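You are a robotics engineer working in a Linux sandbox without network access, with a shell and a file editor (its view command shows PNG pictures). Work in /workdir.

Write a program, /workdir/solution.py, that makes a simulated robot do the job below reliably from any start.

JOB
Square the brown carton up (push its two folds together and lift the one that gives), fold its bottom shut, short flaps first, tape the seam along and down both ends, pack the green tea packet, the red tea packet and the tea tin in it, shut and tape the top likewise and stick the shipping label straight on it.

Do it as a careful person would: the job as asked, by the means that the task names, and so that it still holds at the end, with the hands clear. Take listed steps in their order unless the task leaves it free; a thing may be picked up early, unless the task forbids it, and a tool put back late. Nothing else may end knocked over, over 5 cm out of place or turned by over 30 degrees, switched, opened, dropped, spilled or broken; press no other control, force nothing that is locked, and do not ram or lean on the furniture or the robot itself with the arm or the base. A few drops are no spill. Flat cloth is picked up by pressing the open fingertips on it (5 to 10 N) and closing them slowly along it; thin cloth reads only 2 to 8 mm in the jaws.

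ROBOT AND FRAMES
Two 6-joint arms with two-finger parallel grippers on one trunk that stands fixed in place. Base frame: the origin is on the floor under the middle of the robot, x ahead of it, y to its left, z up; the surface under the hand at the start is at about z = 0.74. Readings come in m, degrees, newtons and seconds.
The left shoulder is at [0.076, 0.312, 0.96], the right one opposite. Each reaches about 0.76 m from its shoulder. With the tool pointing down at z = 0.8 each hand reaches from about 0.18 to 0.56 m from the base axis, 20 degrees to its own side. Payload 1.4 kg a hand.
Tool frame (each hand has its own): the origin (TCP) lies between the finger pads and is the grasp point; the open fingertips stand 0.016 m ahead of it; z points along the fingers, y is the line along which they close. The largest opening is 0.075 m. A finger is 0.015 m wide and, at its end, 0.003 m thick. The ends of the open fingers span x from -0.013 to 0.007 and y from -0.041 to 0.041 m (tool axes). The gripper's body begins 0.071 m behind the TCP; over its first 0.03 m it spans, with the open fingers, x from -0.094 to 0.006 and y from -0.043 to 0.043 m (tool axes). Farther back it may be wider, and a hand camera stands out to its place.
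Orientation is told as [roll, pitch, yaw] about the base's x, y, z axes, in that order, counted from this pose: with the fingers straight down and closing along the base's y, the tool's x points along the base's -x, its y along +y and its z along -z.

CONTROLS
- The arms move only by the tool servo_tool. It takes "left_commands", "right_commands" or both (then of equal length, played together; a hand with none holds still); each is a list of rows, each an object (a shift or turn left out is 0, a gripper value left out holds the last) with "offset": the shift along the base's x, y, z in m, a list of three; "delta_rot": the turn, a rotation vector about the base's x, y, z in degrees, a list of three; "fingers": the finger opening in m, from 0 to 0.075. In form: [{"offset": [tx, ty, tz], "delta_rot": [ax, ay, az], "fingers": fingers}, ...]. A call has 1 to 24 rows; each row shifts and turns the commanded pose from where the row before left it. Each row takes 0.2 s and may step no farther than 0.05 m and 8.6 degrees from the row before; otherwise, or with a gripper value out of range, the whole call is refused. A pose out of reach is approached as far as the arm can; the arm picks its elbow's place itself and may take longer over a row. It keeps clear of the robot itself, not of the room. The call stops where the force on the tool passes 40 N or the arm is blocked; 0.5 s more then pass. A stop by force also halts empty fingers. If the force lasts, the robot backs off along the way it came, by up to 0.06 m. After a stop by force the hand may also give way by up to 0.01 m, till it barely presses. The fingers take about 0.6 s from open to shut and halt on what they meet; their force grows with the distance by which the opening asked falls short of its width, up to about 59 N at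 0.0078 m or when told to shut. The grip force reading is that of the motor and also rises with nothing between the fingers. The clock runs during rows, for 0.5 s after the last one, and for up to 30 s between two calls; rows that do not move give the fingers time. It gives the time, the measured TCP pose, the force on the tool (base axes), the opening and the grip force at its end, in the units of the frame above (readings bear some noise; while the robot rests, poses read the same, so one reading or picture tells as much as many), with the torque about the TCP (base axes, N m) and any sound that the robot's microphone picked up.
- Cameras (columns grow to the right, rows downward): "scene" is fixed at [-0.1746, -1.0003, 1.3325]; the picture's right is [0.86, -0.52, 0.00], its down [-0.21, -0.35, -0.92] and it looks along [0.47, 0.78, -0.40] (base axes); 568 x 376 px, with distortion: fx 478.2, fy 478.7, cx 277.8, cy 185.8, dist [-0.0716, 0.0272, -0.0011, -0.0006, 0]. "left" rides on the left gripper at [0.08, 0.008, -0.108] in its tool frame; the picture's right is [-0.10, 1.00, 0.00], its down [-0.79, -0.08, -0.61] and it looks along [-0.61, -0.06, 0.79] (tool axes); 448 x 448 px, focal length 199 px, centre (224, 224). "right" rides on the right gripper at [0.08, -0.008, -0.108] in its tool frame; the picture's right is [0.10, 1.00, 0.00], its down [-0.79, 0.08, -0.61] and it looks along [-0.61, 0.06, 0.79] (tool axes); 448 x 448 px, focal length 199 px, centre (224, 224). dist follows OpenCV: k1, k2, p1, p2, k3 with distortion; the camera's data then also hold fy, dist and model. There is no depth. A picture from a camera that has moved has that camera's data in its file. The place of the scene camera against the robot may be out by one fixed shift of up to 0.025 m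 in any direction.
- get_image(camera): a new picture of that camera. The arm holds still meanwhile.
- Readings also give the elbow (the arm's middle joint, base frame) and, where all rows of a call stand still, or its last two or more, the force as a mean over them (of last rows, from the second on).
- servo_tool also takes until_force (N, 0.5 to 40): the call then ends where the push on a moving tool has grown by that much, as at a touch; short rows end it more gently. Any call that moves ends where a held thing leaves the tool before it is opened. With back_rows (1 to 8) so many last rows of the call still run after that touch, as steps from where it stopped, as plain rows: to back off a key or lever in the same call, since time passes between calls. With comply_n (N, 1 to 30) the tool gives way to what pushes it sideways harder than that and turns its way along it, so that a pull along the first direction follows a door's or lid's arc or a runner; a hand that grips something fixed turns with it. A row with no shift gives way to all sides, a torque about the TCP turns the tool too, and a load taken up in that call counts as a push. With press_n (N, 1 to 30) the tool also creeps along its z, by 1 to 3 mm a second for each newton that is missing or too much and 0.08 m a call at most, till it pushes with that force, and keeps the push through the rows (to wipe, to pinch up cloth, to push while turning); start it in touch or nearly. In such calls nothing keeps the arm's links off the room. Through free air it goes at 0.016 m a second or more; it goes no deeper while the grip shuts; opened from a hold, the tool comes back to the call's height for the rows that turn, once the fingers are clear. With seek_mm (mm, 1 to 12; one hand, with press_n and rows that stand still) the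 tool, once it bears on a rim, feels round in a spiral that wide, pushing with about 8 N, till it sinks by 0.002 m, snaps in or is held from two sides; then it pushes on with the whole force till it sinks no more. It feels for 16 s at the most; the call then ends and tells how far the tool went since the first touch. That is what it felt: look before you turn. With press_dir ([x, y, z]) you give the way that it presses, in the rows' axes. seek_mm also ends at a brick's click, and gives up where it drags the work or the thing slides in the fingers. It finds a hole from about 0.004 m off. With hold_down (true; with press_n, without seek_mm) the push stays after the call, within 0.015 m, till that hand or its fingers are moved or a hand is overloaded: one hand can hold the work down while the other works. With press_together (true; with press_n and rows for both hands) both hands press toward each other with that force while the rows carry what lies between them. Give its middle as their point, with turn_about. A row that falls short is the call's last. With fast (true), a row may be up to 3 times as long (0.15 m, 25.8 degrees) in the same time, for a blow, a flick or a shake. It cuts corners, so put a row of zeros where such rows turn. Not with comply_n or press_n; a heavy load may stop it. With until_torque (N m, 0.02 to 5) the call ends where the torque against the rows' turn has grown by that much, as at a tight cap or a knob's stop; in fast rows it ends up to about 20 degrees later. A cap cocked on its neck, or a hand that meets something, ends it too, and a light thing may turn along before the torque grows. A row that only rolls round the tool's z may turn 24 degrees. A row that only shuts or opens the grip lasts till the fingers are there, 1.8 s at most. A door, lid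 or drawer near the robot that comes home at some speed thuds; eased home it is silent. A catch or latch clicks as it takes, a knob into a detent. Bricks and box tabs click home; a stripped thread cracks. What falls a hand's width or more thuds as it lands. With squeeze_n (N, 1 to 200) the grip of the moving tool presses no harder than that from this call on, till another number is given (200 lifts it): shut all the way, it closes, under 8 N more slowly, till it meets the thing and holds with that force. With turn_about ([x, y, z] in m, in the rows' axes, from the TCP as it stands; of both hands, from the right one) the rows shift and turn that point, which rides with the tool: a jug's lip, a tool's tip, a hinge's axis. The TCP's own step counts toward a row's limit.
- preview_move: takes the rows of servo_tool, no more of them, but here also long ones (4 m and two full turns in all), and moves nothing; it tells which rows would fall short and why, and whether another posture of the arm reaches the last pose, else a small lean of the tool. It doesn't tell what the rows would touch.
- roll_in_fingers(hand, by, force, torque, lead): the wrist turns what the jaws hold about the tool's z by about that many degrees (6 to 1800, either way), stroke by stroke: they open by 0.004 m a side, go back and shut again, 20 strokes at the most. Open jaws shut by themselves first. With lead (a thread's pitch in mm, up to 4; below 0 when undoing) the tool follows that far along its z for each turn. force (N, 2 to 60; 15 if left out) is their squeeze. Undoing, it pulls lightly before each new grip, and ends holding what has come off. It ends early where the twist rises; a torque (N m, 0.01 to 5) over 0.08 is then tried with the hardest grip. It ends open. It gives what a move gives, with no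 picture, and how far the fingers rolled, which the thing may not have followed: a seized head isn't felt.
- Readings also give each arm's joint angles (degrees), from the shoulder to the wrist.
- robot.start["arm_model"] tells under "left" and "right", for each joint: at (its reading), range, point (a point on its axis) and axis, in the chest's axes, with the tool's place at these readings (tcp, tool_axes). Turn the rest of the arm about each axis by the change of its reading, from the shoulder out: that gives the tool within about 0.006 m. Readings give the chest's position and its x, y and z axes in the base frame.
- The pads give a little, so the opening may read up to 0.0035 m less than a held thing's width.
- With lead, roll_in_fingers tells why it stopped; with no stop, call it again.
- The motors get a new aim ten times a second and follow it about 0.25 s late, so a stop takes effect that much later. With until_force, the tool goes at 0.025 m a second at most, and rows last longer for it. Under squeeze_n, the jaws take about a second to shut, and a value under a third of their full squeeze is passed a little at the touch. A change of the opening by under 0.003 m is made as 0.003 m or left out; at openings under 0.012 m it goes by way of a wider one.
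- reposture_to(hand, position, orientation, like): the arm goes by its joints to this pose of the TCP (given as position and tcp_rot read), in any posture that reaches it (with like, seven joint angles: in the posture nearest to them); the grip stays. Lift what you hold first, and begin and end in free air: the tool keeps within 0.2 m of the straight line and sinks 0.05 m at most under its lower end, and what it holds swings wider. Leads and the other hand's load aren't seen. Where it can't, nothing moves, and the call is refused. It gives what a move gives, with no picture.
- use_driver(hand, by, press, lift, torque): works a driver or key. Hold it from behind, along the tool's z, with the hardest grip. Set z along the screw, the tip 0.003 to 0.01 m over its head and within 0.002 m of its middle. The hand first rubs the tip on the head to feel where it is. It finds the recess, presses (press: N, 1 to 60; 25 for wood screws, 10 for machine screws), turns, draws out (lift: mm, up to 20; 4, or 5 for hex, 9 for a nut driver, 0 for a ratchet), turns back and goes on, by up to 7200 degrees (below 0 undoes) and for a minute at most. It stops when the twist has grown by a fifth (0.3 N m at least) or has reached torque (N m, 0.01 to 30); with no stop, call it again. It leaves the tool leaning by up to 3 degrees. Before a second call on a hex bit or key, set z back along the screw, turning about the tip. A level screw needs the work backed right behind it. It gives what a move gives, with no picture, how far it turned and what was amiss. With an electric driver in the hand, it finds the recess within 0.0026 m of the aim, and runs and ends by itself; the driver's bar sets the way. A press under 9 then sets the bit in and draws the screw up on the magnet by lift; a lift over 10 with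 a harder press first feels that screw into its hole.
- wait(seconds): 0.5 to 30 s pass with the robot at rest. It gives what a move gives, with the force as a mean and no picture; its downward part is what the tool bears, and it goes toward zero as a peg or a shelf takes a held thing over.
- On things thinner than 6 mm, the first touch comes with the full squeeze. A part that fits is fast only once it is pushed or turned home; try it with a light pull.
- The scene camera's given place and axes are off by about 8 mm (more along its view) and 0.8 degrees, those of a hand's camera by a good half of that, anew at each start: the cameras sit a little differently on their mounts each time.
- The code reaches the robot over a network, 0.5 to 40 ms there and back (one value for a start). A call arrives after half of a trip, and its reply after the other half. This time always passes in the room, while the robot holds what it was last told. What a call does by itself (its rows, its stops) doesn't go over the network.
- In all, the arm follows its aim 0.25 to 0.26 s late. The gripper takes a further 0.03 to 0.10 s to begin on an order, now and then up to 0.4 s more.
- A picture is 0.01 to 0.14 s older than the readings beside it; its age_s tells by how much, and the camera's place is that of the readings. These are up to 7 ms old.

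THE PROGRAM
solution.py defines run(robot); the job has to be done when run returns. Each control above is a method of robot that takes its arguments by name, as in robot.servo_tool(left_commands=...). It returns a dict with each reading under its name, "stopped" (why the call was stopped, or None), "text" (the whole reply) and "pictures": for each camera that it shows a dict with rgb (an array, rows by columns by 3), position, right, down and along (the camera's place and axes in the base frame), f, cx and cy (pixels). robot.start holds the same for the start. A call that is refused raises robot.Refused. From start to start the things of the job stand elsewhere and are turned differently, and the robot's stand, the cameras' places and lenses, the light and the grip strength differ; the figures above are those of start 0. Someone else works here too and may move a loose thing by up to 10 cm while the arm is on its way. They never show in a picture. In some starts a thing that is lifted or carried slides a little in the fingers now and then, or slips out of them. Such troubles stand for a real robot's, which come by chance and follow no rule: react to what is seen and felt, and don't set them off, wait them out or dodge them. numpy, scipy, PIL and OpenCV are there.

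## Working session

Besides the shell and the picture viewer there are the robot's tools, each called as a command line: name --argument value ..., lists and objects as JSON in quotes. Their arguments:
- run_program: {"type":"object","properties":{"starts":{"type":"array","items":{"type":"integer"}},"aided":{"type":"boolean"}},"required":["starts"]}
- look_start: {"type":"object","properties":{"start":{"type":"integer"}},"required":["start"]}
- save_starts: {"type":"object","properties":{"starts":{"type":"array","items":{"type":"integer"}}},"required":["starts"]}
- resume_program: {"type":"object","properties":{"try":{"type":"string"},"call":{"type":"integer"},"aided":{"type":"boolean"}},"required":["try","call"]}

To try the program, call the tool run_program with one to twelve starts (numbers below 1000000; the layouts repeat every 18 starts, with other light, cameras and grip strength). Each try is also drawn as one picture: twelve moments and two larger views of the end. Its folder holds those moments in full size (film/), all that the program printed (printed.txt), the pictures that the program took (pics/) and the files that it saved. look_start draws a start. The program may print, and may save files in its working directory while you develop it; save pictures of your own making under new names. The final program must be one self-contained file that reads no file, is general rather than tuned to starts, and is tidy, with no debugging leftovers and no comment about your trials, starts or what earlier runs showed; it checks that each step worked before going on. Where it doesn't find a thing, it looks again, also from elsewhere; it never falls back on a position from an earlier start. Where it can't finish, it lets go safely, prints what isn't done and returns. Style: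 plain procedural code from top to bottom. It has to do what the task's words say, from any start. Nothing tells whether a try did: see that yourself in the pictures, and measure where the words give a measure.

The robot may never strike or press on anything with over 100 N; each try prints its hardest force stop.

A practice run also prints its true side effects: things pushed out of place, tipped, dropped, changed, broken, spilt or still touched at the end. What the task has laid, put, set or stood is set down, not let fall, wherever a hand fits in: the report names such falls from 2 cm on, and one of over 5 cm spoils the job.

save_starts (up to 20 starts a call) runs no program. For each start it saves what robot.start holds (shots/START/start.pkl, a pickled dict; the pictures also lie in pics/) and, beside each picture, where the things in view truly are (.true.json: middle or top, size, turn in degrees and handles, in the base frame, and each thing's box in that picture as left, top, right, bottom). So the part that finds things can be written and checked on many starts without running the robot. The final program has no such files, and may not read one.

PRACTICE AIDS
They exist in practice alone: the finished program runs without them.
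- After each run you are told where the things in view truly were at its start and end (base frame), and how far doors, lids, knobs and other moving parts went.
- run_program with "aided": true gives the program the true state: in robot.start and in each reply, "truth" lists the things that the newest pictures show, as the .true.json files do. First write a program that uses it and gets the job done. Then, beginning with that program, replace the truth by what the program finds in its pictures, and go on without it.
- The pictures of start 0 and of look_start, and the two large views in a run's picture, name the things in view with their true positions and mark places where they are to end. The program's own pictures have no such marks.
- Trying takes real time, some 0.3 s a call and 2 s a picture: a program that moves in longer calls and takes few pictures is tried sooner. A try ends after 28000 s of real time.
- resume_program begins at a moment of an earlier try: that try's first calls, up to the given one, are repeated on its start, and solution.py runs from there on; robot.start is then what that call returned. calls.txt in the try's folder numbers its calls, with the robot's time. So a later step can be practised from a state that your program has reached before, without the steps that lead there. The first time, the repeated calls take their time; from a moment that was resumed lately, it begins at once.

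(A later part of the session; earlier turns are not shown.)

```bash
cd /workdir; grep -c "0.018 + 0.32" src/7_fold.py; cat runs/081_start130/printed.txt; awk '/step 6/{f=1} f{print}' runs/081_start130/log.txt | grep -v " pic " | cut -c1-250 | sed 's/\[90 90 90 90|[^]]*\]//; s/\[[-0-9 na]*|[-0-9 na]*\]//' | head -90
```

```text
1
Could not turn its bottom up: the carton slipped from between the hands.
Could not tape the bottom: the tape does not run in one piece from the near end.
Could not tape the bottom: the right hand cannot reach.
Could not tape the bottom: the right hand cannot reach.
[302 524s] ## === step 6 tape the bottom
[303 524s] seal/bring/look/wait (481 -294 866) r180 p0 y93.5 w87.5 
[306 524s] ##   look carton 0.7 slr 0.55 (486 -294 865) r180 p0 y93.5 w87.4  TRUE (481 -294 866) r180 p0 y93.5 w87.5 [53 53 89 89|2 nan nan 0] cpu1
[306 524s] ##   adapt 16.3 cpu3
[307 531s] bring/carry/approach/travel/follow l e=[ -2   4 -10]/2 F=[ 3 -4  0] g0 (481 -294 866) r180 p0 y93.5 w87.5 
[308 534s] bring/carry/approach/travel/follow r e=[-2  2  3]/1 F=[0 0 3] g0 (481 -294 866) r180 p0 y93.5 w87.5 
[309 536s] eal/bring/carry/approach/look/wait (481 -294 866) r180 p0 y93.5 w87.5 
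[312 536s] ##   look carton 0.6 slr 0.53 (486 -294 865) r180 p0 y93.7 w87.2  TRUE (481 -294 866) r180 p-0 y93.5 w87.5 [53 53 89 89|2 nan -0 0] cpu1
[313 538s] seal/bring/carry/move l e=[-4  3 -7]/2 F=[-2  3  2] g0 r e=[-2  3  1]/2 F=[-1  0  3] g0 (481 -294 866) r180 p-0 y93.5 w87.5 
[314 539s] seal/bring/carry/settle/move l e=[-1  1  0]/0 F=[-3  4  2] g0 r e=[ 1 -1  1]/1 F=[ 0 -1 -1] g0 (481 -294 866) r180 p-0 y93.5 w87.5 
[315 539s] seal/bring/carry/settle/move l e=[ 0 -1  1]/0 F=[-3  3  3] g0 r e=[ 0 -1 -1]/1 F=[0 0 0] g0 (481 -294 866) r180 p-0 y93.5 w87.5 
[316 540s] seal/bring/carry/settle/move l e=[1 0 1]/0 F=[0 2 2] g0 r e=[ 1 -1 -1]/1 F=[ 0  0 -1] g0 (481 -294 866) r180 p-0 y93.5 w87.5 
[317 541s] seal/bring/carry/move l e=[6 5 0]/1 F=[-3  8  2] g0 r e=[ 4 -8 -1]/2 F=[ 1 -5 -1] g0 (484 -295 867) r180 p0 y93.9 w87.5 
[318 542s] seal/bring/carry/move l e=[4 3 2]/1 F=[ 1  6 -1] g0 r e=[ 3 -8  1]/1 F=[ 1 -7 -1] g0 (484 -295 868) r180 p1 y93.6 w87.5 
[319 544s] seal/bring/carry/move l e=[-3  1  0]/1 F=[ 1  3 -2] g0 r e=[  3 -10   4]/2 F=[-1 -6  3] g0 (478 -300 870) r180 p2 y104.7 w87.5 
[320 545s] seal/bring/carry/move l e=[-4  2 -3]/1 F=[-5 11  2] g0 r e=[ 2 -9  2]/1 F=[ 0 -6  2] g0 (476 -300 869) r180 p2 y113.7 w87.5 
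[321 546s] seal/bring/carry/move l e=[-4  3 -4]/1 F=[-5 12  1] g0 r e=[ 5 -7  7]/2 F=[ 0 -4  2] g0 (476 -301 871) r179 p3 y123.6 w87.5 
[322 547s] seal/bring/carry/move l e=[-1  5  0]/1 F=[-6 11  1] g0 r e=[ 5 -7  2]/3 F=[ 3 -3  3] g0 (476 -299 866) r180 p-0 y122.7 w87.5 
[323 548s] seal/bring/carry/move l e=[-2  0  1]/2 F=[ 3 -5 -2] g0 r e=[-1 -4  7]/3 F=[-3  4  2] g0 (474 -297 866) r180 p-0 y122.6 w87.5 
[324 550s] seal/bring/carry/move l e=[ 0 -3  4]/3 F=[ 1 -1 -3] g0 r e=[-3  0 14]/4 F=[-3  3  2] g0 (474 -297 866) r180 p-0 y122.6 w87.5 
[325 551s] seal/bring/look/wait (474 -297 866) r180 p-0 y122.6 w87.5 
[328 551s] ##   look carton 0.7 slr 0.48 (480 -298 865) r180 p0 y123.4 w87.0  TRUE (474 -297 866) r180 p-0 y122.6 w87.5 [53 53 89 89|1 nan -0 0] cpu1
[329 553s] seal/fetch_gun/look/wait (474 -297 866) r180 p-0 y122.6 w87.5 
[330 553s] ##   look tape gun 2.8 s 0.64 (729 -753 778) r0 p0 y1.2 TRUE ? cpu0
[330 553s] ##   adapt 10.1 cpu0
[331 557s] ft_gun/take/approach/travel/follow r e=[0 3 4]/1 F=[-2  3  0] g56 (474 -297 866) r180 p-0 y122.6 w87.5 
[332 558s] /shift_gun/take/approach/look/wait (474 -297 866) r180 p-0 y122.6 w87.5 
[334 558s] ##   look tape gun 1.6 sr 0.53 (739 -751 777) r0 p0 y1.7 TRUE (584 -704 777) y1.0 t0 h[ 491. -722.  777.] cpu1
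[335 560s] seal/fetch_gun/shift_gun/take/move r e=[-4  2 -2]/1 F=[-4  2  1] g56 (474 -297 866) r180 p0 y122.6 w87.5 
[336 560s] tch_gun/shift_gun/take/settle/move r e=[ 1  1 -2]/0 F=[ 1 -2  1] g56 (474 -297 866) r180 p0 y122.6 w87.5 
[337 561s] tch_gun/shift_gun/take/settle/move r e=[-1  0 -5]/0 F=[ 3 -3 -1] g56 (474 -297 866) r180 p0 y122.6 w87.5 
[338 562s] tch_gun/shift_gun/take/settle/move r e=[ 0 -1  2]/0 F=[ 6 -7 -2] g56 (474 -297 866) r180 p0 y122.6 w87.5 
[339 563s] etch_gun/shift_gun/take/creep/move r e=[ 0 -2  9]/1 F=[ 0 -1  1] g56 (474 -297 866) r180 p0 y122.6 w87.5 
[340 564s] etch_gun/shift_gun/take/creep/move r e=[ 2 -1  8]/0 F=[-6  6  1] g56 (474 -297 866) r180 p0 y122.6 w87.5 
[341 565s] etch_gun/shift_gun/take/creep/move r e=[-1  1  8]/0 F=[0 0 1] g56 (474 -297 866) r180 p0 y122.6 w87.5 
[342 566s] fetch_gun/shift_gun/take/hold/grip r e=[-1 -1  6]/0 F=[-5  6  3] g22 (474 -297 866) r180 p0 y122.6 w87.5 
[343 568s] fetch_gun/shift_gun/take/hold/grip r e=[-1 -1  6]/0 F=[-4  6  2] g22 (474 -297 866) r180 p0 y122.6 w87.5 
[344 571s] seal/fetch_gun/shift_gun/move r e=[-3  2 -2]/1 F=[ 4 -4 -5] g22 (474 -297 866) r180 p0 y122.6 w87.5  (513 -646 777) y6.0 t0 h[ 422. -673.  777.]
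[345 572s] seal/fetch_gun/shift_gun/move r e=[-3  2  6]/0 F=[-5  4 10] g22 (474 -297 866) r180 p0 y122.6 w87.5  (513 -646 777) y6.0 t1 h[ 422. -674.  776.]
[346 574s] al/fetch_gun/shift_gun/let_go/grip r e=[-4  0  1]/1 F=[ 0 -1  3] g56 (474 -297 866) r180 p0 y122.6 w87.5 
[346 574s] ##   let go at (670 -687 777) r0 p0 y6.7
[347 575s] seal/fetch_gun/shift_gun/move r e=[0 3 6]/1 F=[ 0 -1 -2] g56 (474 -297 866) r180 p0 y122.6 w87.5 
[348 576s] seal/fetch_gun/look/wait (474 -297 866) r180 p0 y122.6 w87.5 
[350 576s] ##   look tape gun 0.8 sr 0.43 (675 -677 776) r0 p0 y8.0 TRUE (513 -647 777) y6.0 t0 h[ 422. -674.  777.] cpu1
[351 580s] ft_gun/take/approach/travel/follow r e=[-1  1  3]/1 F=[0 1 2] g56 (474 -297 866) r180 p-0 y122.6 w87.5 
[352 581s] /shift_gun/take/approach/look/wait (474 -297 866) r180 p-0 y122.6 w87.5 
[354 581s] ##   look tape gun 1.0 sr 0.58 (669 -681 777) r0 p0 y7.1 TRUE (513 -647 777) y6.0 t0 h[ 422. -674.  777.] cpu1
[355 582s] seal/fetch_gun/shift_gun/take/move r e=[-3  5 -6]/2 F=[ 0  1 -1] g56 (474 -297 866) r180 p0 y122.6 w87.5 
[356 583s] tch_gun/shift_gun/take/settle/move r e=[ 0 -1 -1]/0 F=[ 6 -6 -1] g56 (474 -297 866) r180 p0 y122.6 w87.5 
[357 584s] etch_gun/shift_gun/take/creep/move r e=[ 0 -4  5]/1 F=[ 1 -2  1] g56 (474 -297 866) r180 p0 y122.6 w87.5 
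[358 585s] etch_gun/shift_gun/take/creep/move r e=[-1 -1  5]/0 F=[0 0 2] g56 (474 -297 866) r180 p0 y122.6 w87.5 
[359 586s] etch_gun/shift_gun/take/creep/move r e=[1 0 6]/0 F=[1 0 1] g56 (474 -297 866) r180 p0 y122.6 w87.5 
[360 587s] fetch_gun/shift_gun/take/hold/grip r e=[ 0 -2  6]/0 F=[ 2 -2  5] g22 (474 -297 866) r180 p0 y122.6 w87.5 
[361 589s] fetch_gun/shift_gun/take/hold/grip r e=[ 0 -2  6]/0 F=[ 1 -2  5] g22 (474 -297 866) r180 p0 y122.6 w87.5 
[362 592s] seal/fetch_gun/shift_gun/move r e=[-3  0 -5]/1 F=[ 4 -4 -4] g22 (474 -297 866) r180 p0 y122.6 w87.5  (460 -615 780) y22.0 t1 h[ 380. -666.  781.]
[363 593s] seal/fetch_gun/shift_gun/move r e=[-4  2  1]/1 F=[ 2 -5  9] g22 (474 -297 866) r180 p0 y122.6 w87.5  (460 -616 777) y22.0 t0 h[ 380. -667.  777.]
[364 594s] al/fetch_gun/shift_gun/let_go/grip r e=[-7  2 -4]/2 F=[-4  5  4] g56 (474 -297 866) r180 p0 y122.6 w87.5 
[364 594s] ##   let go at (623 -612 777) r0 p0 y22.1
[365 596s] seal/fetch_gun/shift_gun/move r e=[1 1 3]/1 F=[ 1 -2 -2] g56 (474 -297 866) r180 p-0 y122.6 w87.5 
[366 597s] seal/fetch_gun/look/wait (474 -297 866) r180 p-0 y122.6 w87.5 
[368 597s] ##   look tape gun 1.1 sr 0.30 (624 -597 773) r0 p0 y23.3 TRUE (461 -607 777) y24.0 t10 h[ 383. -660.  787.] cpu1
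[369 603s] ch_gun/take/approach/travel/follow r e=[-175  183  -32]/73 F=[ 3 -6 -1] g56 (475 -297 866) r180 p-0 y122.6 w87.5 
[370 607s] ch_gun/take/approach/travel/follow r e=[-4  1 -1]/1 F=[ 3 -5 -1] g56 (474 -297 866) r180 p-0 y122.6 w87.5 
[371 608s] /fetch_gun/take/approach/look/wait (474 -297 866) r180 p-0 y122.6 w87.5 
[373 608s] ##   look tape gun 0.8 sr 0.37 (620 -593 770) r0 p0 y25.4 TRUE (461 -607 777) y24.0 t10 h[ 383. -660.  787.] cpu0
[374 609s] seal/fetch_gun/take/move r e=[-4 -1  2]/1 F=[0 0 2] g56 (474 -297 866) r180 p0 y122.6 w87.5 
[375 610s] seal/fetch_gun/take/settle/move r e=[ 1 -3  1]/1 F=[-2  4  1] g56 (474 -297 866) r180 p0 y122.6 w87.5 
[376 611s] seal/fetch_gun/take/settle/move r e=[0 0 1]/0 F=[-3  6  0] g56 (474 -297 866) r180 p0 y122.6 w87.5 
[377 612s] seal/fetch_gun/take/creep/move r e=[0 1 2]/0 F=[-2  1  1] g56 (474 -297 866) r180 p0 y122.6 w87.5 
[378 613s] seal/fetch_gun/take/creep/move r e=[0 2 2]/0 F=[-2 -1  2] g56 (474 -297 866) r180 p0 y122.6 w87.5 
[379 614s] seal/fetch_gun/take/creep/move r e=[-1  0  5]/0 F=[-3  1  9] g56 (474 -297 866) r180 p0 y122.6 w87.5 
[380 615s] seal/fetch_gun/take/hold/grip r e=[ 2 -2  9]/1 F=[-1 -4  8] g22 (474 -297 866) r180 p0 y122.6 w87.5 
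[381 616s] seal/fetch_gun/take/hold/grip r e=[ 2 -2  9]/1 F=[-2 -4  7] g22 (474 -297 866) r180 p0 y122.6 w87.5 
[382 619s] seal/fetch_gun/move r e=[ -5  -2 -17]/2 F=[ 0 -1 -8] g22 (474 -297 866) r180 p-0 y122.6 w87.5  (459 -606 859) y24.0 t2 h[ 380. -660.  861.]
[383 624s] l/tape_seam/approach/travel/follow l e=[-2  1 -2]/1 F=[0 0 2] g74 (474 -297 866) r180 p-0 y122.6 w87.5  (458 -605 859) y24.0 t2 h[ 380. -659.  862.]
[384 630s] l/tape_seam/approach/travel/follow r e=[-138  -57  -72]/86 F=[-1  0 -6] g22 (474 -297 866) r180 p-0 y122.6 w87.5  (414 -633 1004) y94.0 t73 h[ 426. -669. 1092.]
[385 634s] l/tape_seam/approach/travel/follow r e=[-27  12 -22]/6 F=[ 3 -3 -1] g22 (474 -297 866) r180 p-0 y122.6 w87.5  (550 -452 1106) y-65.0 t87 h[ 526. -404. 1185.]
[386 634s] seal/tape_seam/approach/look/wait (474 -297 866) r180 p-0 y122.6 w87.5  (551 -451 1106) y-65.0 t87 h[ 526. -404. 1185.]
[389 634s] ##   look carton 0.8 slr 0.57 (478 -297 865) r180 p0 y122.6 w88.0  TRUE (474 -297 866) r180 p-0 y122.6 w87.5 [53 53 89 89|1 nan -0 nan] cpu1
[389 634s] ##   grip tape gun [193.  34.  56.] (552 -467 956) r78 p65 y-69.5 TRUE (551 -451 1106) y-65.0 t87 h[ 526. -404. 1185.]
[390 636s] seal/tape_seam/move l e=[ -5   5 -10]/3 F=[ 4 -6  1] g74 (476 -299 866) r180 p-0 y122.2 w87.5  (551 -451 1106) y-65.0 t87 h[ 526. -404. 1185.]
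[391 637s] seal/tape_seam/settle/move l e=[ 0 -1 -1]/0 F=[ 1 -1  0] g74 (476 -299 866) r180 p-0 y122.2 w87.5  (551 -451 1106) y-65.0 t87 h[ 526. -404. 1185.]
[392 638s] seal/tape_seam/settle/move l e=[ 0 -1  1]/0 F=[ 1 -2 -2] g74 (476 -299 866) r180 p-0 y122.2 w87.5  (551 -451 1106) y-65.0 t87 h[ 526. -403. 1185.]
[393 639s] seal/tape_seam/move l e=[ 0 -2  5]/1 F=[0 0 6] g74 (476 -300 866) r180 p-0 y122.3 w87.4  (551 -451 1107) y-65.0 t87 h[ 526. -403. 1185.]
[394 640s] seal/tape_seam/move l e=[ 4 -5 10]/2 F=[-1  2  9] g74 (476 -300 866) r180 p0 y122.3 w87.4  (551 -451 1107) y-65.0 t87 h[ 526. -403. 1185.]
[395 641s] seal/tape_seam/move l e=[ 1 -1  5]/1 F=[-2  3 11] g74 (476 -300 866) r180 p0 y122.3 w87.4  (551 -450 1107) y-65.0 t87 h[ 526. -403. 1185.]
[396 643s] seal/tape_seam/move r e=[-25   8 -10]/5 F=[ 6 -4 -2] g22 (476 -300 866) r180 p0 y122.3 w87.4  (561 -456 998) y-178.0 t89 h[ 553. -442. 1092.]
[397 644s] seal/tape_seam/settle/move r e=[-7  3 -1]/1 F=[ 5 -4 -2] g22 (476 -300 866) r180 p0 y122.3 w87.4  (570 -458 1011) y-28.0 t92 h[ 556. -441. 1103.]
[398 645s] seal/tape_seam/settle/move r e=[-3  3 -2]/1 F=[ 4 -3 -3] g22 (476 -300 866) r180 p0 y122.3 w87.4  (572 -458 1010) y-24.0 t92 h[ 557. -441. 1103.]
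[399 645s] seal/tape_seam/settle/move r e=[-1  2  0]/0 F=[ 3 -2 -4] g22 (476 -300 866) r180 p0 y122.3 w87.4  (573 -458 1011) y-24.0 t92 h[ 557. -441. 1103.]
```

```bash
cd /workdir; cat dev/spy.py
```

```text
"""dev wrapper: logs calls and truth"""
import sys,pickle,time,json,glob,os,traceback,numpy as np; sys.path.insert(0,'/workdir/dev')
import main as M
from main import *
np.set_printoptions(precision=4,suppress=True,linewidth=220)
def body_points(th):
    t=np.radians(th); d=0.15*np.array([-np.cos(t),np.sin(t),0]); A=np.array([.105,0,0]); B=-A; U=np.array([0,0,1.])
    mids=dict(front=0*A,right=B+d/2,back=d,left=A+d/2); out={}
    nrm=dict(front=-Y,back=Y,right=np.array([-np.sin(t),-np.cos(t),0]),left=np.array([np.sin(t),np.cos(t),0]))
    for k,m in mids.items():
        out[(k+' wall' if k!='front' else 'brown carton','centre')]=m+0.0017*nrm[k]
        hz=0.0505 if k in('front','back') else 0.047
        out[(k+' top flap','pivot')]=m+0.0017*nrm[k]+hz*U; out[(k+' bottom flap','pivot')]=m+0.0017*nrm[k]-hz*U
    out[('right wall','pivot')]=B; out[('back wall','pivot')]=B+d; out[('left wall','pivot')]=A+d
    return out
def true_carton(T):
    try:
        th=T['left wall']['now'] if 'left wall' in T else T['right wall']['now'] if 'right wall' in T else 180-T['back wall']['now']
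        B=body_points(th); ks=[k for k in B if k[0] in T]
        P=np.array([B[k] for k in ks]); Q=np.array([T[k[0]][k[1]] for k in ks])
        R=Rotation.align_vectors(Q-Q.mean(0),P-P.mean(0))[0].as_matrix(); o=Q.mean(0)-R@P.mean(0)
        c=o+R@(B[('back wall','centre')]-[0,0.0017,0])/2
        fl=[T.get(f'{w} {e} flap',{}).get('now',np.nan) for e in ('bottom','top') for w in ('front','back','left','right')]
        return np.r_[c,Rotation.from_matrix(R).as_euler('xyz',degrees=True),th,fl]
    except Exception as e: return None
def fmt(s):
    if s is None: return '?'
    o='(%.0f %.0f %.0f) r%.0f p%.0f y%.1f'%(*(np.array(s[:3])*1000),s[3]%360 if s[3]%360<350 else s[3]%360-360,s[4],s[5])
    if len(s)>6: o+=' w%.1f ['%s[6]+' '.join('%.0f'%x for x in s[7:11])+'|'+' '.join('%.0f'%x for x in s[11:])+']'
    return o
NAMES={'tape gun':'red tape gun','label':'shipping label','feeder':'shipping label'}
class Spy:
    def __init__(s,robot):
        s.r=robot; s.start=robot.start; s.Refused=robot.Refused; s.truth={}; s.packets=[]; s.all={}; s.n=0; s.t=robot.start.get('t',0)
        s.f=open('notes.txt','w',buffering=1); s.g=open('log.txt','w',buffering=1); s.take(robot.start)
    def take(s,r):
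        if r.get('truth'):
            s.truth={t['name'].replace('brown carton ',''):t for t in r['truth']}; s.all.update(s.truth); s.packets=[t for t in r['truth'] if t['name']=='tea packet']
        if 't' in r: s.t=r['t']
        return r
    def note(s,*a): print(f'[{s.n} {s.t:.0f}s]',*a,file=s.f); print(f'[{s.n} {s.t:.0f}s] ##',*a,file=s.g)
    def true(s,name):
        if name=='carton': return fmt(true_carton(s.truth))
        name0=name; t=s.truth.get(NAMES.get(name,name.removeprefix('tipped ')))
        if 'packet' in name and s.packets: t=min(s.packets,key=lambda t:np.linalg.norm(np.array(t['centre'])-S.things[name][:3]))
        if not t: return '?'
        return '(%.0f %.0f %.0f) y%s t%s'%(*(np.array(t['centre'])*1000),t.get('yaw'),t.get('tilt'))+(' h%s'%(np.array(t['handles'][0])*1000).round() if t.get('handles') else '')
    def __getattr__(s,k):
        def call(**kw):
            r=s.take(getattr(s.r,k)(**kw)); s.n+=1
            if r.get('stopped') and 'until_force' not in kw: s.note('  STOP',r['stopped'][:110])
            if 'out of reach' in r.get('text',''): s.note('  SHORT',[l for l in r['text'].split('\n') if 'out of reach' in l][0].replace('out of reach, approached as far as the arm can','')[:130])
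            if r.get('heard'): s.note('  HEARD',str(r['heard'])[:80])
            try:
                if k!='get_image':
                    old=S.reply; S.reply=r; fr=[f.name for f in traceback.extract_stack() if f.filename.endswith('main.py')]
                    o=[]
                    for h in SIDES:
                        if h+'_commands' in kw:
                            p,R=where(h); o.append('%s e=%s/%.0f F=%s g%.0f'%(h[0],((p-S.aim[h].point)*1000).round().astype(int),np.linalg.norm(turn_between(R,S.aim[h].axes)),np.round(r[h+'_contact_force']).astype(int),r[h+'_finger_gap']*1000))
                    S.reply=old
                    print(f'[{s.n} {s.t:.0f}s]','/'.join(x for x in fr if x not in ('do','play','send','run'))[-34:],*o,s.true('carton'),*[s.true(n) for n in S.carried.values()],file=s.g)
                else: print(f'[{s.n}] pic',kw['camera'],file=s.g)
            except Exception as e: print('log?',repr(e),file=s.g)
            return r
        return call
    def save(s,k):
        D={a:b for a,b in vars(S).items() if a not in('robot','reply','views')}
        pickle.dump(dict(S=D,k=k,n=s.n,all=s.all,p=np.r_[S.reply['left_position'],S.reply['right_position']]),open(f'state_{s.t:.1f}_{s.n}_{k}.pkl','wb'))
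def wrap_fn(name,after):
    f=getattr(M,name)
    def g(*a,**k):
        t=time.process_time(); r=f(*a,**k); after(r,time.process_time()-t,*a,**k); return r
    setattr(M,name,g)
def slim(v): return SimpleNamespace(**{k:x for k,x in vars(v).items() if k not in('shade','maps','free','lens')},lens={k:x for k,x in v.lens.items() if k!='rgb'})
def instrument(spy):
    f=M.measure
    def keep(views,*a,**k):
        pickle.dump(dict(S={a:b for a,b in vars(S).items() if a not in('robot','reply','views')},views=[slim(v) for v in views],a=a,k=k,truth=spy.truth),open(f'look_{spy.n}.pkl','wb'))
        return f(views,*a,**k)
    M.measure=keep
    wrap_fn('measure',lambda r,dt,views,name,*a,**k: spy.note('  look',name,'%.1f'%(r*1000),''.join(v.camera[0] for v in views),'%.2f'%S.found if hasattr(S,'found') else '',fmt(S.things[name]),'TRUE',spy.true(name),'cpu%.0f'%dt))
    wrap_fn('adapt',lambda r,dt,*a,**k: spy.note('  adapt %.1f'%r[0],'cpu%.0f'%dt) if r[0]>6 and 'turn_hands' in [f.name for f in traceback.extract_stack()] else None)
    wrap_fn('taped_share',lambda r,dt,*a: spy.note('  taped %.2f'%r))
    wrap_fn('measure_grip',lambda r,dt,views,hand: spy.note('  grip',S.carried[hand],(S.tool[hand][0]*1000).round(),fmt(S.things[S.carried[hand]]),'TRUE',spy.true(S.carried[hand])))
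    wrap_fn('fit',lambda r,dt,views,doubts,*a,**k: setattr(S,'found',min(r[0][n] for n in doubts if doubts[n][0]>0.005)) if any(d[0]>0.005 for d in doubts.values()) else None)
def instrument2(spy):
    f=M.trim
    def trim2(hands,*a,**k):
        fr=[x.name for x in traceback.extract_stack()]
        if 'creep' in fr and 'pack' in fr and 'take' not in fr and lag('right')>0.008:
            spy.note('  LAG',(joints_for('right',*S.aim['right'][:2])[0]-read_joints('right')).round(1),'q',read_joints('right').round(),'T',S.reply['right_wrist_torque'],'F',S.reply['right_contact_force'])
            spy.get_image(camera='scene'); spy.get_image(camera='right')
        return f(hands,*a,**k)
    M.trim=trim2
    wrap_fn('wait',lambda r,dt,s: spy.note('  swung',spy.true('carton')) if 'carry' in [x.name for x in traceback.extract_stack()][-4:] else None)
    wrap_fn('let_go',lambda r,dt,hand,op,state: spy.note('  let go at',fmt(state[:6])))
def inject(spy):
    top=[t for t in spy.start.get('truth',[]) if 'inside top' in t['name'] or t['name']=='tea tin']
    tin=[t for t in spy.start.get('truth',[]) if t['name']=='tea tin']
    if tin and tin[0]['centre'][1]<-0.02: spy.note('no injection'); return
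    rng=np.random.default_rng(int(abs(spy.start['left_position'][0])*1e5+abs(spy.start['right_position'][1])*1e5)); done=set(); f=M.follow
    if rng.random()<0.6: done.add('tape gun')
    def follow2(hand,way,opening=None):
        name=S.carried.get(hand)
        if not name or name=='label' or name.removeprefix('tipped ') in done: return f(hand,way,opening)
        if name=='tape gun' and len(S.slots)==4: return f(hand,way,opening)
        done.add(name.removeprefix('tipped ')); cg=M.check_grips; how='moving'
        if name!='tape gun' and rng.random()<0.6:
            for ang in rng.permutation([60,-60]).tolist()+[40,-40]:
                a=S.aim[hand]
                try: M.move({hand:a._replace(point=a.point+0.03*Z,axes=a.axes@turn(ang*X))},step=0.015); how='tilt%d'%ang; break
                except Trouble as e:
                    if 'cannot reach' not in str(e): raise
        cg(); M.check_grips=lambda:None
        try:
            if how=='moving':
                _play=M.play
                def play2(paths,openings,**o):
                    rows=paths[hand]; k=max(1,int(rng.uniform(0.1,0.3 if name=='tape gun' else 0.55)*len(rows))); rows=rows[:k+3]; M.play=_play
                    _play({hand:rows},{hand:[None]*k+[0.075]*(len(rows)-k)}); raise StopIteration
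                M.play=play2
                try: f(hand,way,opening)
                except StopIteration: pass
            else: M.grip(hand,0.075)
            M.grip(hand,0)
        finally: M.check_grips=cg
        spy.note('INJECTED',name,how); S.opening[hand]=0.05; cg()
    M.follow=follow2
    wrap_fn('fit_anywhere',lambda r,dt,views,name,place: spy.note('  anywhere',name,'%.2f %.1f'%(r[0],r[1]*1000),fmt(r[2]),'cpu%.0f'%dt))
    g=M.fit_anywhere
    def keep(views,name,place):
        if 'tipped' not in name: pickle.dump(dict(S={a:b for a,b in vars(S).items() if a not in('robot','reply','views')},views=[slim(v) for v in views],a=(name,place),truth=spy.truth),open(f'look_any{spy.n}.pkl','wb'))
        return g(views,name,place)
    M.fit_anywhere=keep
    wrap_fn('find_again',lambda r,dt,name: spy.note('  FOUND',r,fmt(S.things[r]),'TRUE',spy.true(r)))
def go(robot,first=None,last=99,drops=False):
    spy=Spy(robot); k0=0
    if spy.t>0:
        p=np.r_[robot.start['left_position'],robot.start['right_position']]; best=(9,None,None)
        for f in sorted(glob.glob('/workdir/runs/*/state_*.pkl')):
            if abs(float(os.path.basename(f).split('_')[1])-spy.t)<3:
                D=pickle.load(open(f,'rb')); e=np.abs(D['p']-p).max()
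                if e<=best[0]: best=(e,f,D)
        assert best[0]<0.004,best[:2]
        D=best[2]; vars(S).update(D['S']); S.robot,S.reply=spy,robot.start; vars(S).setdefault('taken_from',{}); vars(S).setdefault('taped',False); vars(S).setdefault('slots',[]); k0=D['k']; spy.n=D['n']; spy.all={**D['all'],**spy.all}; spy.note('resumed',best[1])
    else: begin(spy)
    instrument(spy); instrument2(spy)
    if drops: inject(spy)
    M.print=lambda *a:(spy.note('PRINT',*a),print(*a))
    for k,(name,step) in enumerate(STEPS):
        if k<(k0 if first is None else first) or k>last: continue
        spy.note('=== step',k,name)
        try: ok=do(name,step)
        except Exception: spy.note(traceback.format_exc()); raise
        if not ok: spy.note('FAILED'); break
        S.reply=spy.wait(seconds=0.5); spy.save(k+1)
    spy.get_image(camera='scene'); spy.note('end',spy.true('carton'))
```

```bash
cd /workdir; awk -F'[][ ]' '$2>=400 && $2<=480' runs/081_start130/log.txt | grep -v " pic " | sed 's/\[[-0-9 na]*|[-0-9 na]*\]//; s/ h\[.*//; s/seal\/tape_seam\///' | cut -c1-170 | head -60; ls runs/081_start130/pics | sed -n '95,125p' | tr '\n' ' '
```

```text
[400 647s] roll_tape/move r e=[2 4 1]/1 F=[ 5 -5 -2] g22 (471 -296 870) r179 p2 y122.3 w87.4  (558 -432 1015) y-22.0 t93
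[401 648s] roll_tape/move r e=[-2 11  1]/2 F=[ 5 -5 -4] g22 (467 -293 872) r179 p5 y122.2 w87.4  (557 -430 1014) y-18.0 t93
[402 649s] ##   HEARD rip
[402 649s] roll_tape/move r e=[-9 14  1]/2 F=[ 0 -2 -7] g22 (465 -290 872) r178 p5 y122.0 w87.4  (552 -427 1034) y-25.0 t92
[403 650s] roll_tape/move r e=[-12  13   1]/1 F=[-3  0 -7] g22 (464 -290 872) r178 p5 y121.7 w87.4  (549 -424 1055) y-37.0 t92
[404 652s] roll_tape/move r e=[-9  1 -3]/2 F=[ 6 -5 -2] g22 (465 -291 871) r178 p4 y121.6 w87.4  (540 -415 1068) y-51.0 t91
[405 652s] roll_tape/move r e=[-2 -3  0]/2 F=[-5  4 -8] g22 (473 -297 866) r180 p0 y121.8 w87.6  (548 -420 1080) y-41.0 t92
[406 653s] roll_tape/move r e=[-2 -1 -3]/0 F=[ 3 -3  1] g22 (473 -297 866) r180 p-0 y121.7 w87.6  (540 -407 1078) y-44.0 t92
[407 655s] ##   HEARD snap, rip
[407 655s] roll_tape/move r e=[-3  5 -5]/1 F=[ 3 -2  4] g22 (473 -297 866) r180 p-0 y121.7 w87.6  (516 -367 1080) y-47.0 t93
[408 656s] ##   HEARD rip
[408 656s] roll_tape/move r e=[ 0 -2 -5]/0 F=[ 3 -2  4] g22 (473 -297 866) r180 p-0 y121.7 w87.6  (502 -345 1081) y-49.0 t92
[409 658s] ##   HEARD rip
[409 658s] roll_tape/move r e=[ 1  2 -5]/0 F=[ 1 -1  2] g22 (473 -297 866) r180 p-0 y121.7 w87.6  (486 -317 1080) y-48.0 t92
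[410 660s] move l e=[-3  5  3]/1 F=[ 0  1 -2] g0 (473 -297 866) r180 p-0 y121.7 w87.6  (486 -317 1081) y-48.0 t92
[411 668s] travel/follow l e=[-4 -1 -3]/3 F=[-7  4  0] g0 (473 -297 866) r180 p-0 y121.7 w87.6  (486 -317 1081) y-48.0 t92
[412 669s] travel/follow l e=[-2  1 -4]/1 F=[ 4 -2  1] g0 (473 -297 866) r180 p-0 y121.7 w87.6  (486 -317 1081) y-48.0 t92
[413 670s] move l e=[-3  3 -4]/2 F=[1 0 2] g0 (473 -297 866) r180 p-0 y121.7 w87.6  (486 -317 1081) y-48.0 t92
[414 671s] settle/move l e=[-1  1 -5]/1 F=[ 5 -3 -1] g0 (473 -297 866) r180 p-0 y121.7 w87.6  (486 -317 1081) y-48.0 t92
[415 671s] settle/move l e=[1 0 0]/1 F=[ 7 -5 -1] g0 (473 -297 866) r180 p-0 y121.7 w87.6  (486 -317 1081) y-48.0 t92
[416 673s] move l e=[ 0  0 -1]/2 F=[-5  5 16] g0 (473 -297 866) r180 p-0 y121.7 w87.6  (486 -316 1080) y-48.0 t92
[417 675s] ##   HEARD rip
[417 675s] roll_tape/move r e=[-3  9 -6]/2 F=[2 0 4] g22 (473 -297 866) r180 p-0 y121.7 w87.6  (453 -262 1080) y-50.0 t92
[418 676s] ##   HEARD rip
[418 676s] roll_tape/move r e=[-3  8 -6]/2 F=[1 1 5] g22 (473 -297 866) r180 p-0 y121.7 w87.6  (422 -214 1076) y-53.0 t92
[419 678s] ##   HEARD rip
[419 678s] roll_tape/move r e=[-1  4 -6]/1 F=[1 1 5] g22 (473 -297 866) r180 p-0 y121.7 w87.6  (393 -171 1066) y-54.0 t92
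[420 679s] ##   HEARD rip
[420 679s] roll_tape/move r e=[-2 -1 -6]/0 F=[0 0 5] g22 (473 -297 866) r180 p-0 y121.7 w87.6  (373 -142 1059) y-55.0 t90
[421 680s] roll_tape/move r e=[ -9  10 -21]/4 F=[ 0 -1 -1] g22 (473 -297 866) r180 p-0 y121.7 w87.6  (360 -121 1042) y-54.0 t90
[422 681s] roll_tape/move r e=[ -6 -14 -14]/4 F=[ 0  0 -2] g22 (473 -297 866) r180 p-0 y121.7 w87.6  (352 -117 1033) y-57.0 t87
[423 682s] roll_over_edge/move r e=[ -6 -17 -13]/4 F=[ 0  0 -1] g22 (473 -297 866) r180 p-0 y121.7 w87.6  (351 -117 1019) y-57.0 t87
[424 683s] roll_tape/move r e=[ -6 -18 -12]/3 F=[-2  3 -2] g22 (473 -297 866) r180 p-0 y121.7 w87.6  (352 -119 1017) y-57.0 t88
[425 684s] ##   HEARD rip
[425 684s] roll_tape/move r e=[  2 -18  -1]/2 F=[-3  3 -2] g22 (477 -299 866) r180 p-0 y123.2 w87.6  (357 -120 1018) y-56.0 t89
[426 685s] roll_tape/move r e=[  6 -11  -2]/0 F=[-2  7 -3] g22 (487 -301 866) r180 p-0 y127.8 w87.6  (366 -129 1020) y-54.0 t90
[427 686s] ##   HEARD rip
[427 686s] roll_tape/move r e=[ 7 -5 -3]/1 F=[-3  9 -3] g22 (492 -302 866) r180 p-0 y129.4 w87.6  (371 -132 1020) y-53.0 t91
[428 686s] roll_tape/move r e=[ 6 -3 -3]/1 F=[-5  7 -5] g22 (492 -302 866) r180 p-0 y129.5 w87.6  (372 -133 1020) y-53.0 t91
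[429 687s] roll_tape/move r e=[ 3 -2 -3]/1 F=[-4  4 -2] g22 (492 -302 866) r180 p-0 y129.4 w87.6  (369 -130 1004) y-54.0 t90
[430 688s] ##   HEARD rip
[430 688s] roll_tape/move r e=[ 2 -3  0]/0 F=[-4  4 -1] g22 (493 -302 866) r180 p-0 y129.5 w87.6  (367 -128 995) y-54.0 t91
[431 689s] roll_tape/move r e=[ 2 -2  1]/0 F=[-3  5 -1] g22 (493 -302 866) r180 p-0 y129.6 w87.6  (367 -127 988) y-54.0 t91
[432 690s] roll_tape/move r e=[ 5 -5  4]/1 F=[-4  4 -6] g22 (499 -303 866) r180 p-0 y132.7 w87.6  (377 -144 1002) y-54.0 t91
[433 691s] ##   HEARD snap
[433 691s] roll_tape/move r e=[ 5 -6  1]/1 F=[-4  6 -7] g22 (500 -303 866) r180 p-0 y132.9 w87.6  (388 -159 1009) y-53.0 t91
[434 696s] move r e=[  6 -14  -2]/2 F=[-1 -3 -8] g22 (499 -304 866) r180 p0 y132.8 w87.6  (375 -138 1123) y-56.0 t90
[435 698s] move l e=[ 3 -2  2]/2 F=[ 6 -4 -2] g0 (499 -303 866) r180 p-0 y133.1 w87.6  (374 -139 1122) y-57.0 t90
[436 699s] withdraw/move l e=[ 1  0 -1]/1 F=[ 8 -3 -2] g0 (499 -303 866) r180 p-0 y133.1 w87.6  (374 -139 1122) y-57.0 t90
[437 704s] park/follow l e=[14 -8 -3]/3 F=[1 0 2] g0 (499 -303 866) r180 p-0 y133.1 w87.6  (374 -138 1123) y-57.0 t90
[438 705s] park/follow l e=[-2  2 -5]/1 F=[2 0 2] g0 (499 -303 866) r180 p-0 y133.1 w87.6  (374 -138 1123) y-57.0 t90
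[438 705s] ## PRINT Could not tape the bottom: the tape does not run in one piece from the near end.
[439 706s] seal/look/wait (499 -303 866) r180 p-0 y133.1 w87.6  (374 -138 1123) y-57.0 t90
[441 706s] ##   look carton 1.1 sr 0.55 (500 -305 865) r180 p0 y132.5 w87.5  TRUE (499 -303 866) r180 p-0 y133.1 w87.6 [90 90 90 90|nan nan 1 nan] cpu1
[441 706s] ##   grip tape gun [189.  37.  56.] (394 -170 975) r88 p57 y-58.4 TRUE (374 -138 1123) y-57.0 t90
[442 713s] l/tape_seam/approach/travel/follow r e=[-11   8  -7]/4 F=[-7  3 -9] g22 (499 -303 866) r180 p0 y133.1 w87.6  (610 -432 1127) y-46.0 t92
[443 718s] l/tape_seam/approach/travel/follow l e=[ 1 10  1]/2 F=[-2  3  0] g75 (499 -303 866) r180 p-0 y133.1 w87.6  (610 -432 1126) y-46.0 t92
[444 719s] l/tape_seam/approach/travel/follow l e=[-2  1  1]/1 F=[-4  6 -1] g75 (499 -303 866) r180 p-0 y133.1 w87.6  (610 -432 1126) y-46.0 t92
[445 720s] approach/look/wait (499 -303 866) r180 p-0 y133.1 w87.6  (610 -432 1126) y-46.0 t92
[448 720s] ##   look carton 0.7 slr 0.47 (502 -304 865) r180 p0 y132.4 w87.8  TRUE (499 -303 866) r180 p-0 y133.1 w87.6 [90 90 90 90|1 nan 1 nan] cpu1
200_left.json 200_left.png 201_right.json 201_right.png 205_scene.json 205_scene.png 206_left.json 206_left.png 207_right.json 207_right.png 226_scene.json 226_scene.png 227_left.json 227_left.png 228_right.json 228_right.png 232_scene.json 232_scene.png 233_left.json 233_left.png 234_right.json 234_right.png 248_scene.json 248_scene.png 249_left.json 249_left.png 250_right.json 250_right.png 255_scene.json 255_scene.png 256_left.json 
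```

```bash
cd /workdir; for r in 081_start112 081_start130 081_start127 081_start131 081_start132 081_start134 081_start139 081_start140 081_start126 081_start129 081_start133 081_start136; do echo $r; grep -h "grip tape gun\|look tape gun\|let go at (6\|let go at (5\|HEARD.*snap" runs/$r/log.txt | grep -v "TRUE ? " | sed 's/ h\[.*//; s/cpu.*//' | grep "grip\|snap" | cut -c1-140; done
```

```text
081_start112
[349 571s] ##   grip tape gun [191.  34.  63.] (560 -466 952) r83 p65 y-64.9 TRUE (553 -452 1102) y-60.0 t89
[368 592s] ##   HEARD snap, rip
[392 628s] ##   HEARD snap
[400 643s] ##   grip tape gun [183.  36.  70.] (390 -158 975) r93 p58 y-53.9 TRUE (362 -131 1122) y-56.0 t90
[407 656s] ##   grip tape gun [189.  34.  69.] (602 -462 974) r87 p63 y-57.6 TRUE (587 -446 1124) y-56.0 t89
[420 668s] ##   grip tape gun [189.  35.  65.] (598 -463 974) r84 p64 y-60.4 TRUE (587 -446 1124) y-56.0 t89
[426 674s] ##   grip tape gun [190.  36.  65.] (613 -460 977) r89 p61 y-52.0 TRUE (592 -442 1126) y-48.0 t91
081_start130
[389 634s] ##   grip tape gun [193.  34.  56.] (552 -467 956) r78 p65 y-69.5 TRUE (551 -451 1106) y-65.0 t87
[407 655s] ##   HEARD snap, rip
[433 691s] ##   HEARD snap
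[441 706s] ##   grip tape gun [189.  37.  56.] (394 -170 975) r88 p57 y-58.4 TRUE (374 -138 1123) y-57.0 t90
[448 720s] ##   grip tape gun [192.  35.  58.] (629 -445 975) r91 p63 y-49.3 TRUE (610 -432 1126) y-46.0 t92
[461 732s] ##   grip tape gun [191.  36.  58.] (628 -443 976) r91 p64 y-51.3 TRUE (610 -433 1126) y-46.0 t92
[467 738s] ##   grip tape gun [190.  37.  58.] (638 -446 984) r91 p60 y-44.3 TRUE (613 -429 1133) y-41.0 t91
081_start127
[323 549s] ##   grip tape gun [182.  36.  67.] (505 -394 958) r81 p64 y-66.1 TRUE (502 -374 1109) y-62.0 t88
[364 601s] ##   HEARD snap, rip, snap
[373 625s] ##   grip tape gun [173.  32.  64.] (560 -613 846) r-0 p3 y15.6 TRUE (419 -593 854) y15.0 t5
[823 1263s] ##   grip tape gun [191.  36.  59.] (487 -405 882) r80 p64 y-69.3 TRUE (491 -380 1033) y-63.0 t88
[863 1318s] ##   HEARD snap
[873 1343s] ##   grip tape gun [180.  32.  63.] (561 -616 843) r-1 p3 y14.9 TRUE (418 -594 850) y14.0 t6
081_start131
[324 555s] ##   grip tape gun [183.  30.  66.] (502 -384 960) r82 p63 y-66.0 TRUE (494 -367 1111) y-65.0 t87
[364 609s] ##   HEARD snap
[373 633s] ##   grip tape gun [184.  26.  68.] (647 -474 846) r-0 p3 y31.9 TRUE (489 -508 853) y30.0 t4
[837 1272s] ##   grip tape gun [183.  32.  62.] (494 -383 889) r79 p64 y-68.1 TRUE (490 -367 1039) y-65.0 t87
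[876 1326s] ##   HEARD snap
[886 1352s] ##   grip tape gun [178.  23.  71.] (636 -478 839) r-0 p7 y31.3 TRUE (484 -510 853) y29.0 t5
081_start132
[321 538s] ##   grip tape gun [182.  31.  75.] (514 -411 957) r90 p63 y-58.0 TRUE (512 -397 1106) y-57.0 t90
[361 591s] ##   HEARD snap
[371 617s] ##   grip tape gun [172.  27.  82.] (574 -652 839) r1 p4 y16.5 TRUE (433 -640 847) y13.0 t4
[850 1292s] ##   grip tape gun [184.  30.  74.] (502 -413 886) r87 p62 y-62.2 TRUE (502 -396 1035) y-60.0 t89
[892 1345s] ##   HEARD snap
[902 1371s] ##   grip tape gun [176.  30.  84.] (578 -658 842) r-1 p5 y11.2 TRUE (434 -634 852) y9.0 t4
081_start134
[327 545s] ##   grip tape gun [182.  35.  63.] (501 -397 962) r83 p65 y-65.4 TRUE (506 -370 1112) y-63.0 t87
[367 597s] ##   HEARD snap
[376 621s] ##   grip tape gun [173.  32.  71.] (625 -497 837) r2 p4 y28.1 TRUE (487 -510 850) y29.0 t4
[951 1441s] ##   grip tape gun [177.  37.  67.] (502 -390 888) r86 p65 y-63.9 TRUE (505 -365 1038) y-62.0 t88
[993 1494s] ##   HEARD snap
[1002 1518s] ##   grip tape gun [172.  31.  75.] (628 -494 837) r-0 p4 y29.3 TRUE (488 -511 848) y30.0 t4
081_start139
[320 530s] ##   grip tape gun [180.  34.  65.] (462 -399 962) r82 p64 y-63.5 TRUE (458 -382 1113) y-63.0 t88
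[363 582s] ##   HEARD snap
[372 606s] ##   grip tape gun [169.  34.  69.] (525 -635 840) r1 p4 y10.2 TRUE (380 -608 851) y11.0 t4
[936 1406s] ##   grip tape gun [186.  31.  62.] (456 -405 890) r83 p63 y-66.2 TRUE (452 -383 1040) y-66.0 t87
[976 1456s] ##   HEARD snap
[986 1481s] ##   grip tape gun [183.  29.  70.] (539 -625 841) r-1 p4 y12.9 TRUE (385 -603 851) y11.0 t4
081_start140
[327 550s] ##   grip tape gun [188.  34.  63.] (516 -406 956) r81 p63 y-67.9 TRUE (516 -389 1107) y-68.0 t86
[366 602s] ##   HEARD snap
[376 628s] ##   grip tape gun [181.  35.  68.] (664 -552 842) r-0 p4 y22.8 TRUE (509 -557 850) y22.0 t5
081_start126
[341 560s] ##   grip tape gun [184.  38.  61.] (495 -379 960) r80 p65 y-69.5 TRUE (503 -363 1111) y-66.0 t87
[385 618s] ##   HEARD snap
[394 642s] ##   grip tape gun [176.  35.  66.] (623 -505 840) r2 p4 y24.8 TRUE (485 -516 852) y26.0 t6
081_start129
[350 591s] ##   grip tape gun [189.  29.  66.] (503 -407 956) r79 p62 y-68.2 TRUE (503 -391 1107) y-64.0 t88
[389 644s] ##   HEARD snap
[398 668s] ##   grip tape gun [180.  36.  70.] (578 -616 840) r1 p5 y18.4 TRUE (422 -612 850) y18.0 t6
081_start133
[363 614s] ##   grip tape gun [184.  36.  61.] (444 -402 961) r80 p65 y-66.6 TRUE (448 -382 1113) y-64.0 t87
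[403 666s] ##   HEARD snap
[412 690s] ##   grip tape gun [177.  28.  65.] (508 -557 847) r0 p4 y17.7 TRUE (364 -549 855) y16.0 t4
081_start136
[324 539s] ##   grip tape gun [183.  37.  64.] (491 -395 957) r79 p64 y-66.8 TRUE (504 -375 1109) y-64.0 t87
[362 588s] ##   HEARD snap
[371 612s] ##   grip tape gun [181.  34.  65.] (559 -572 846) r1 p4 y17.5 TRUE (426 -560 856) y17.0 t5
```

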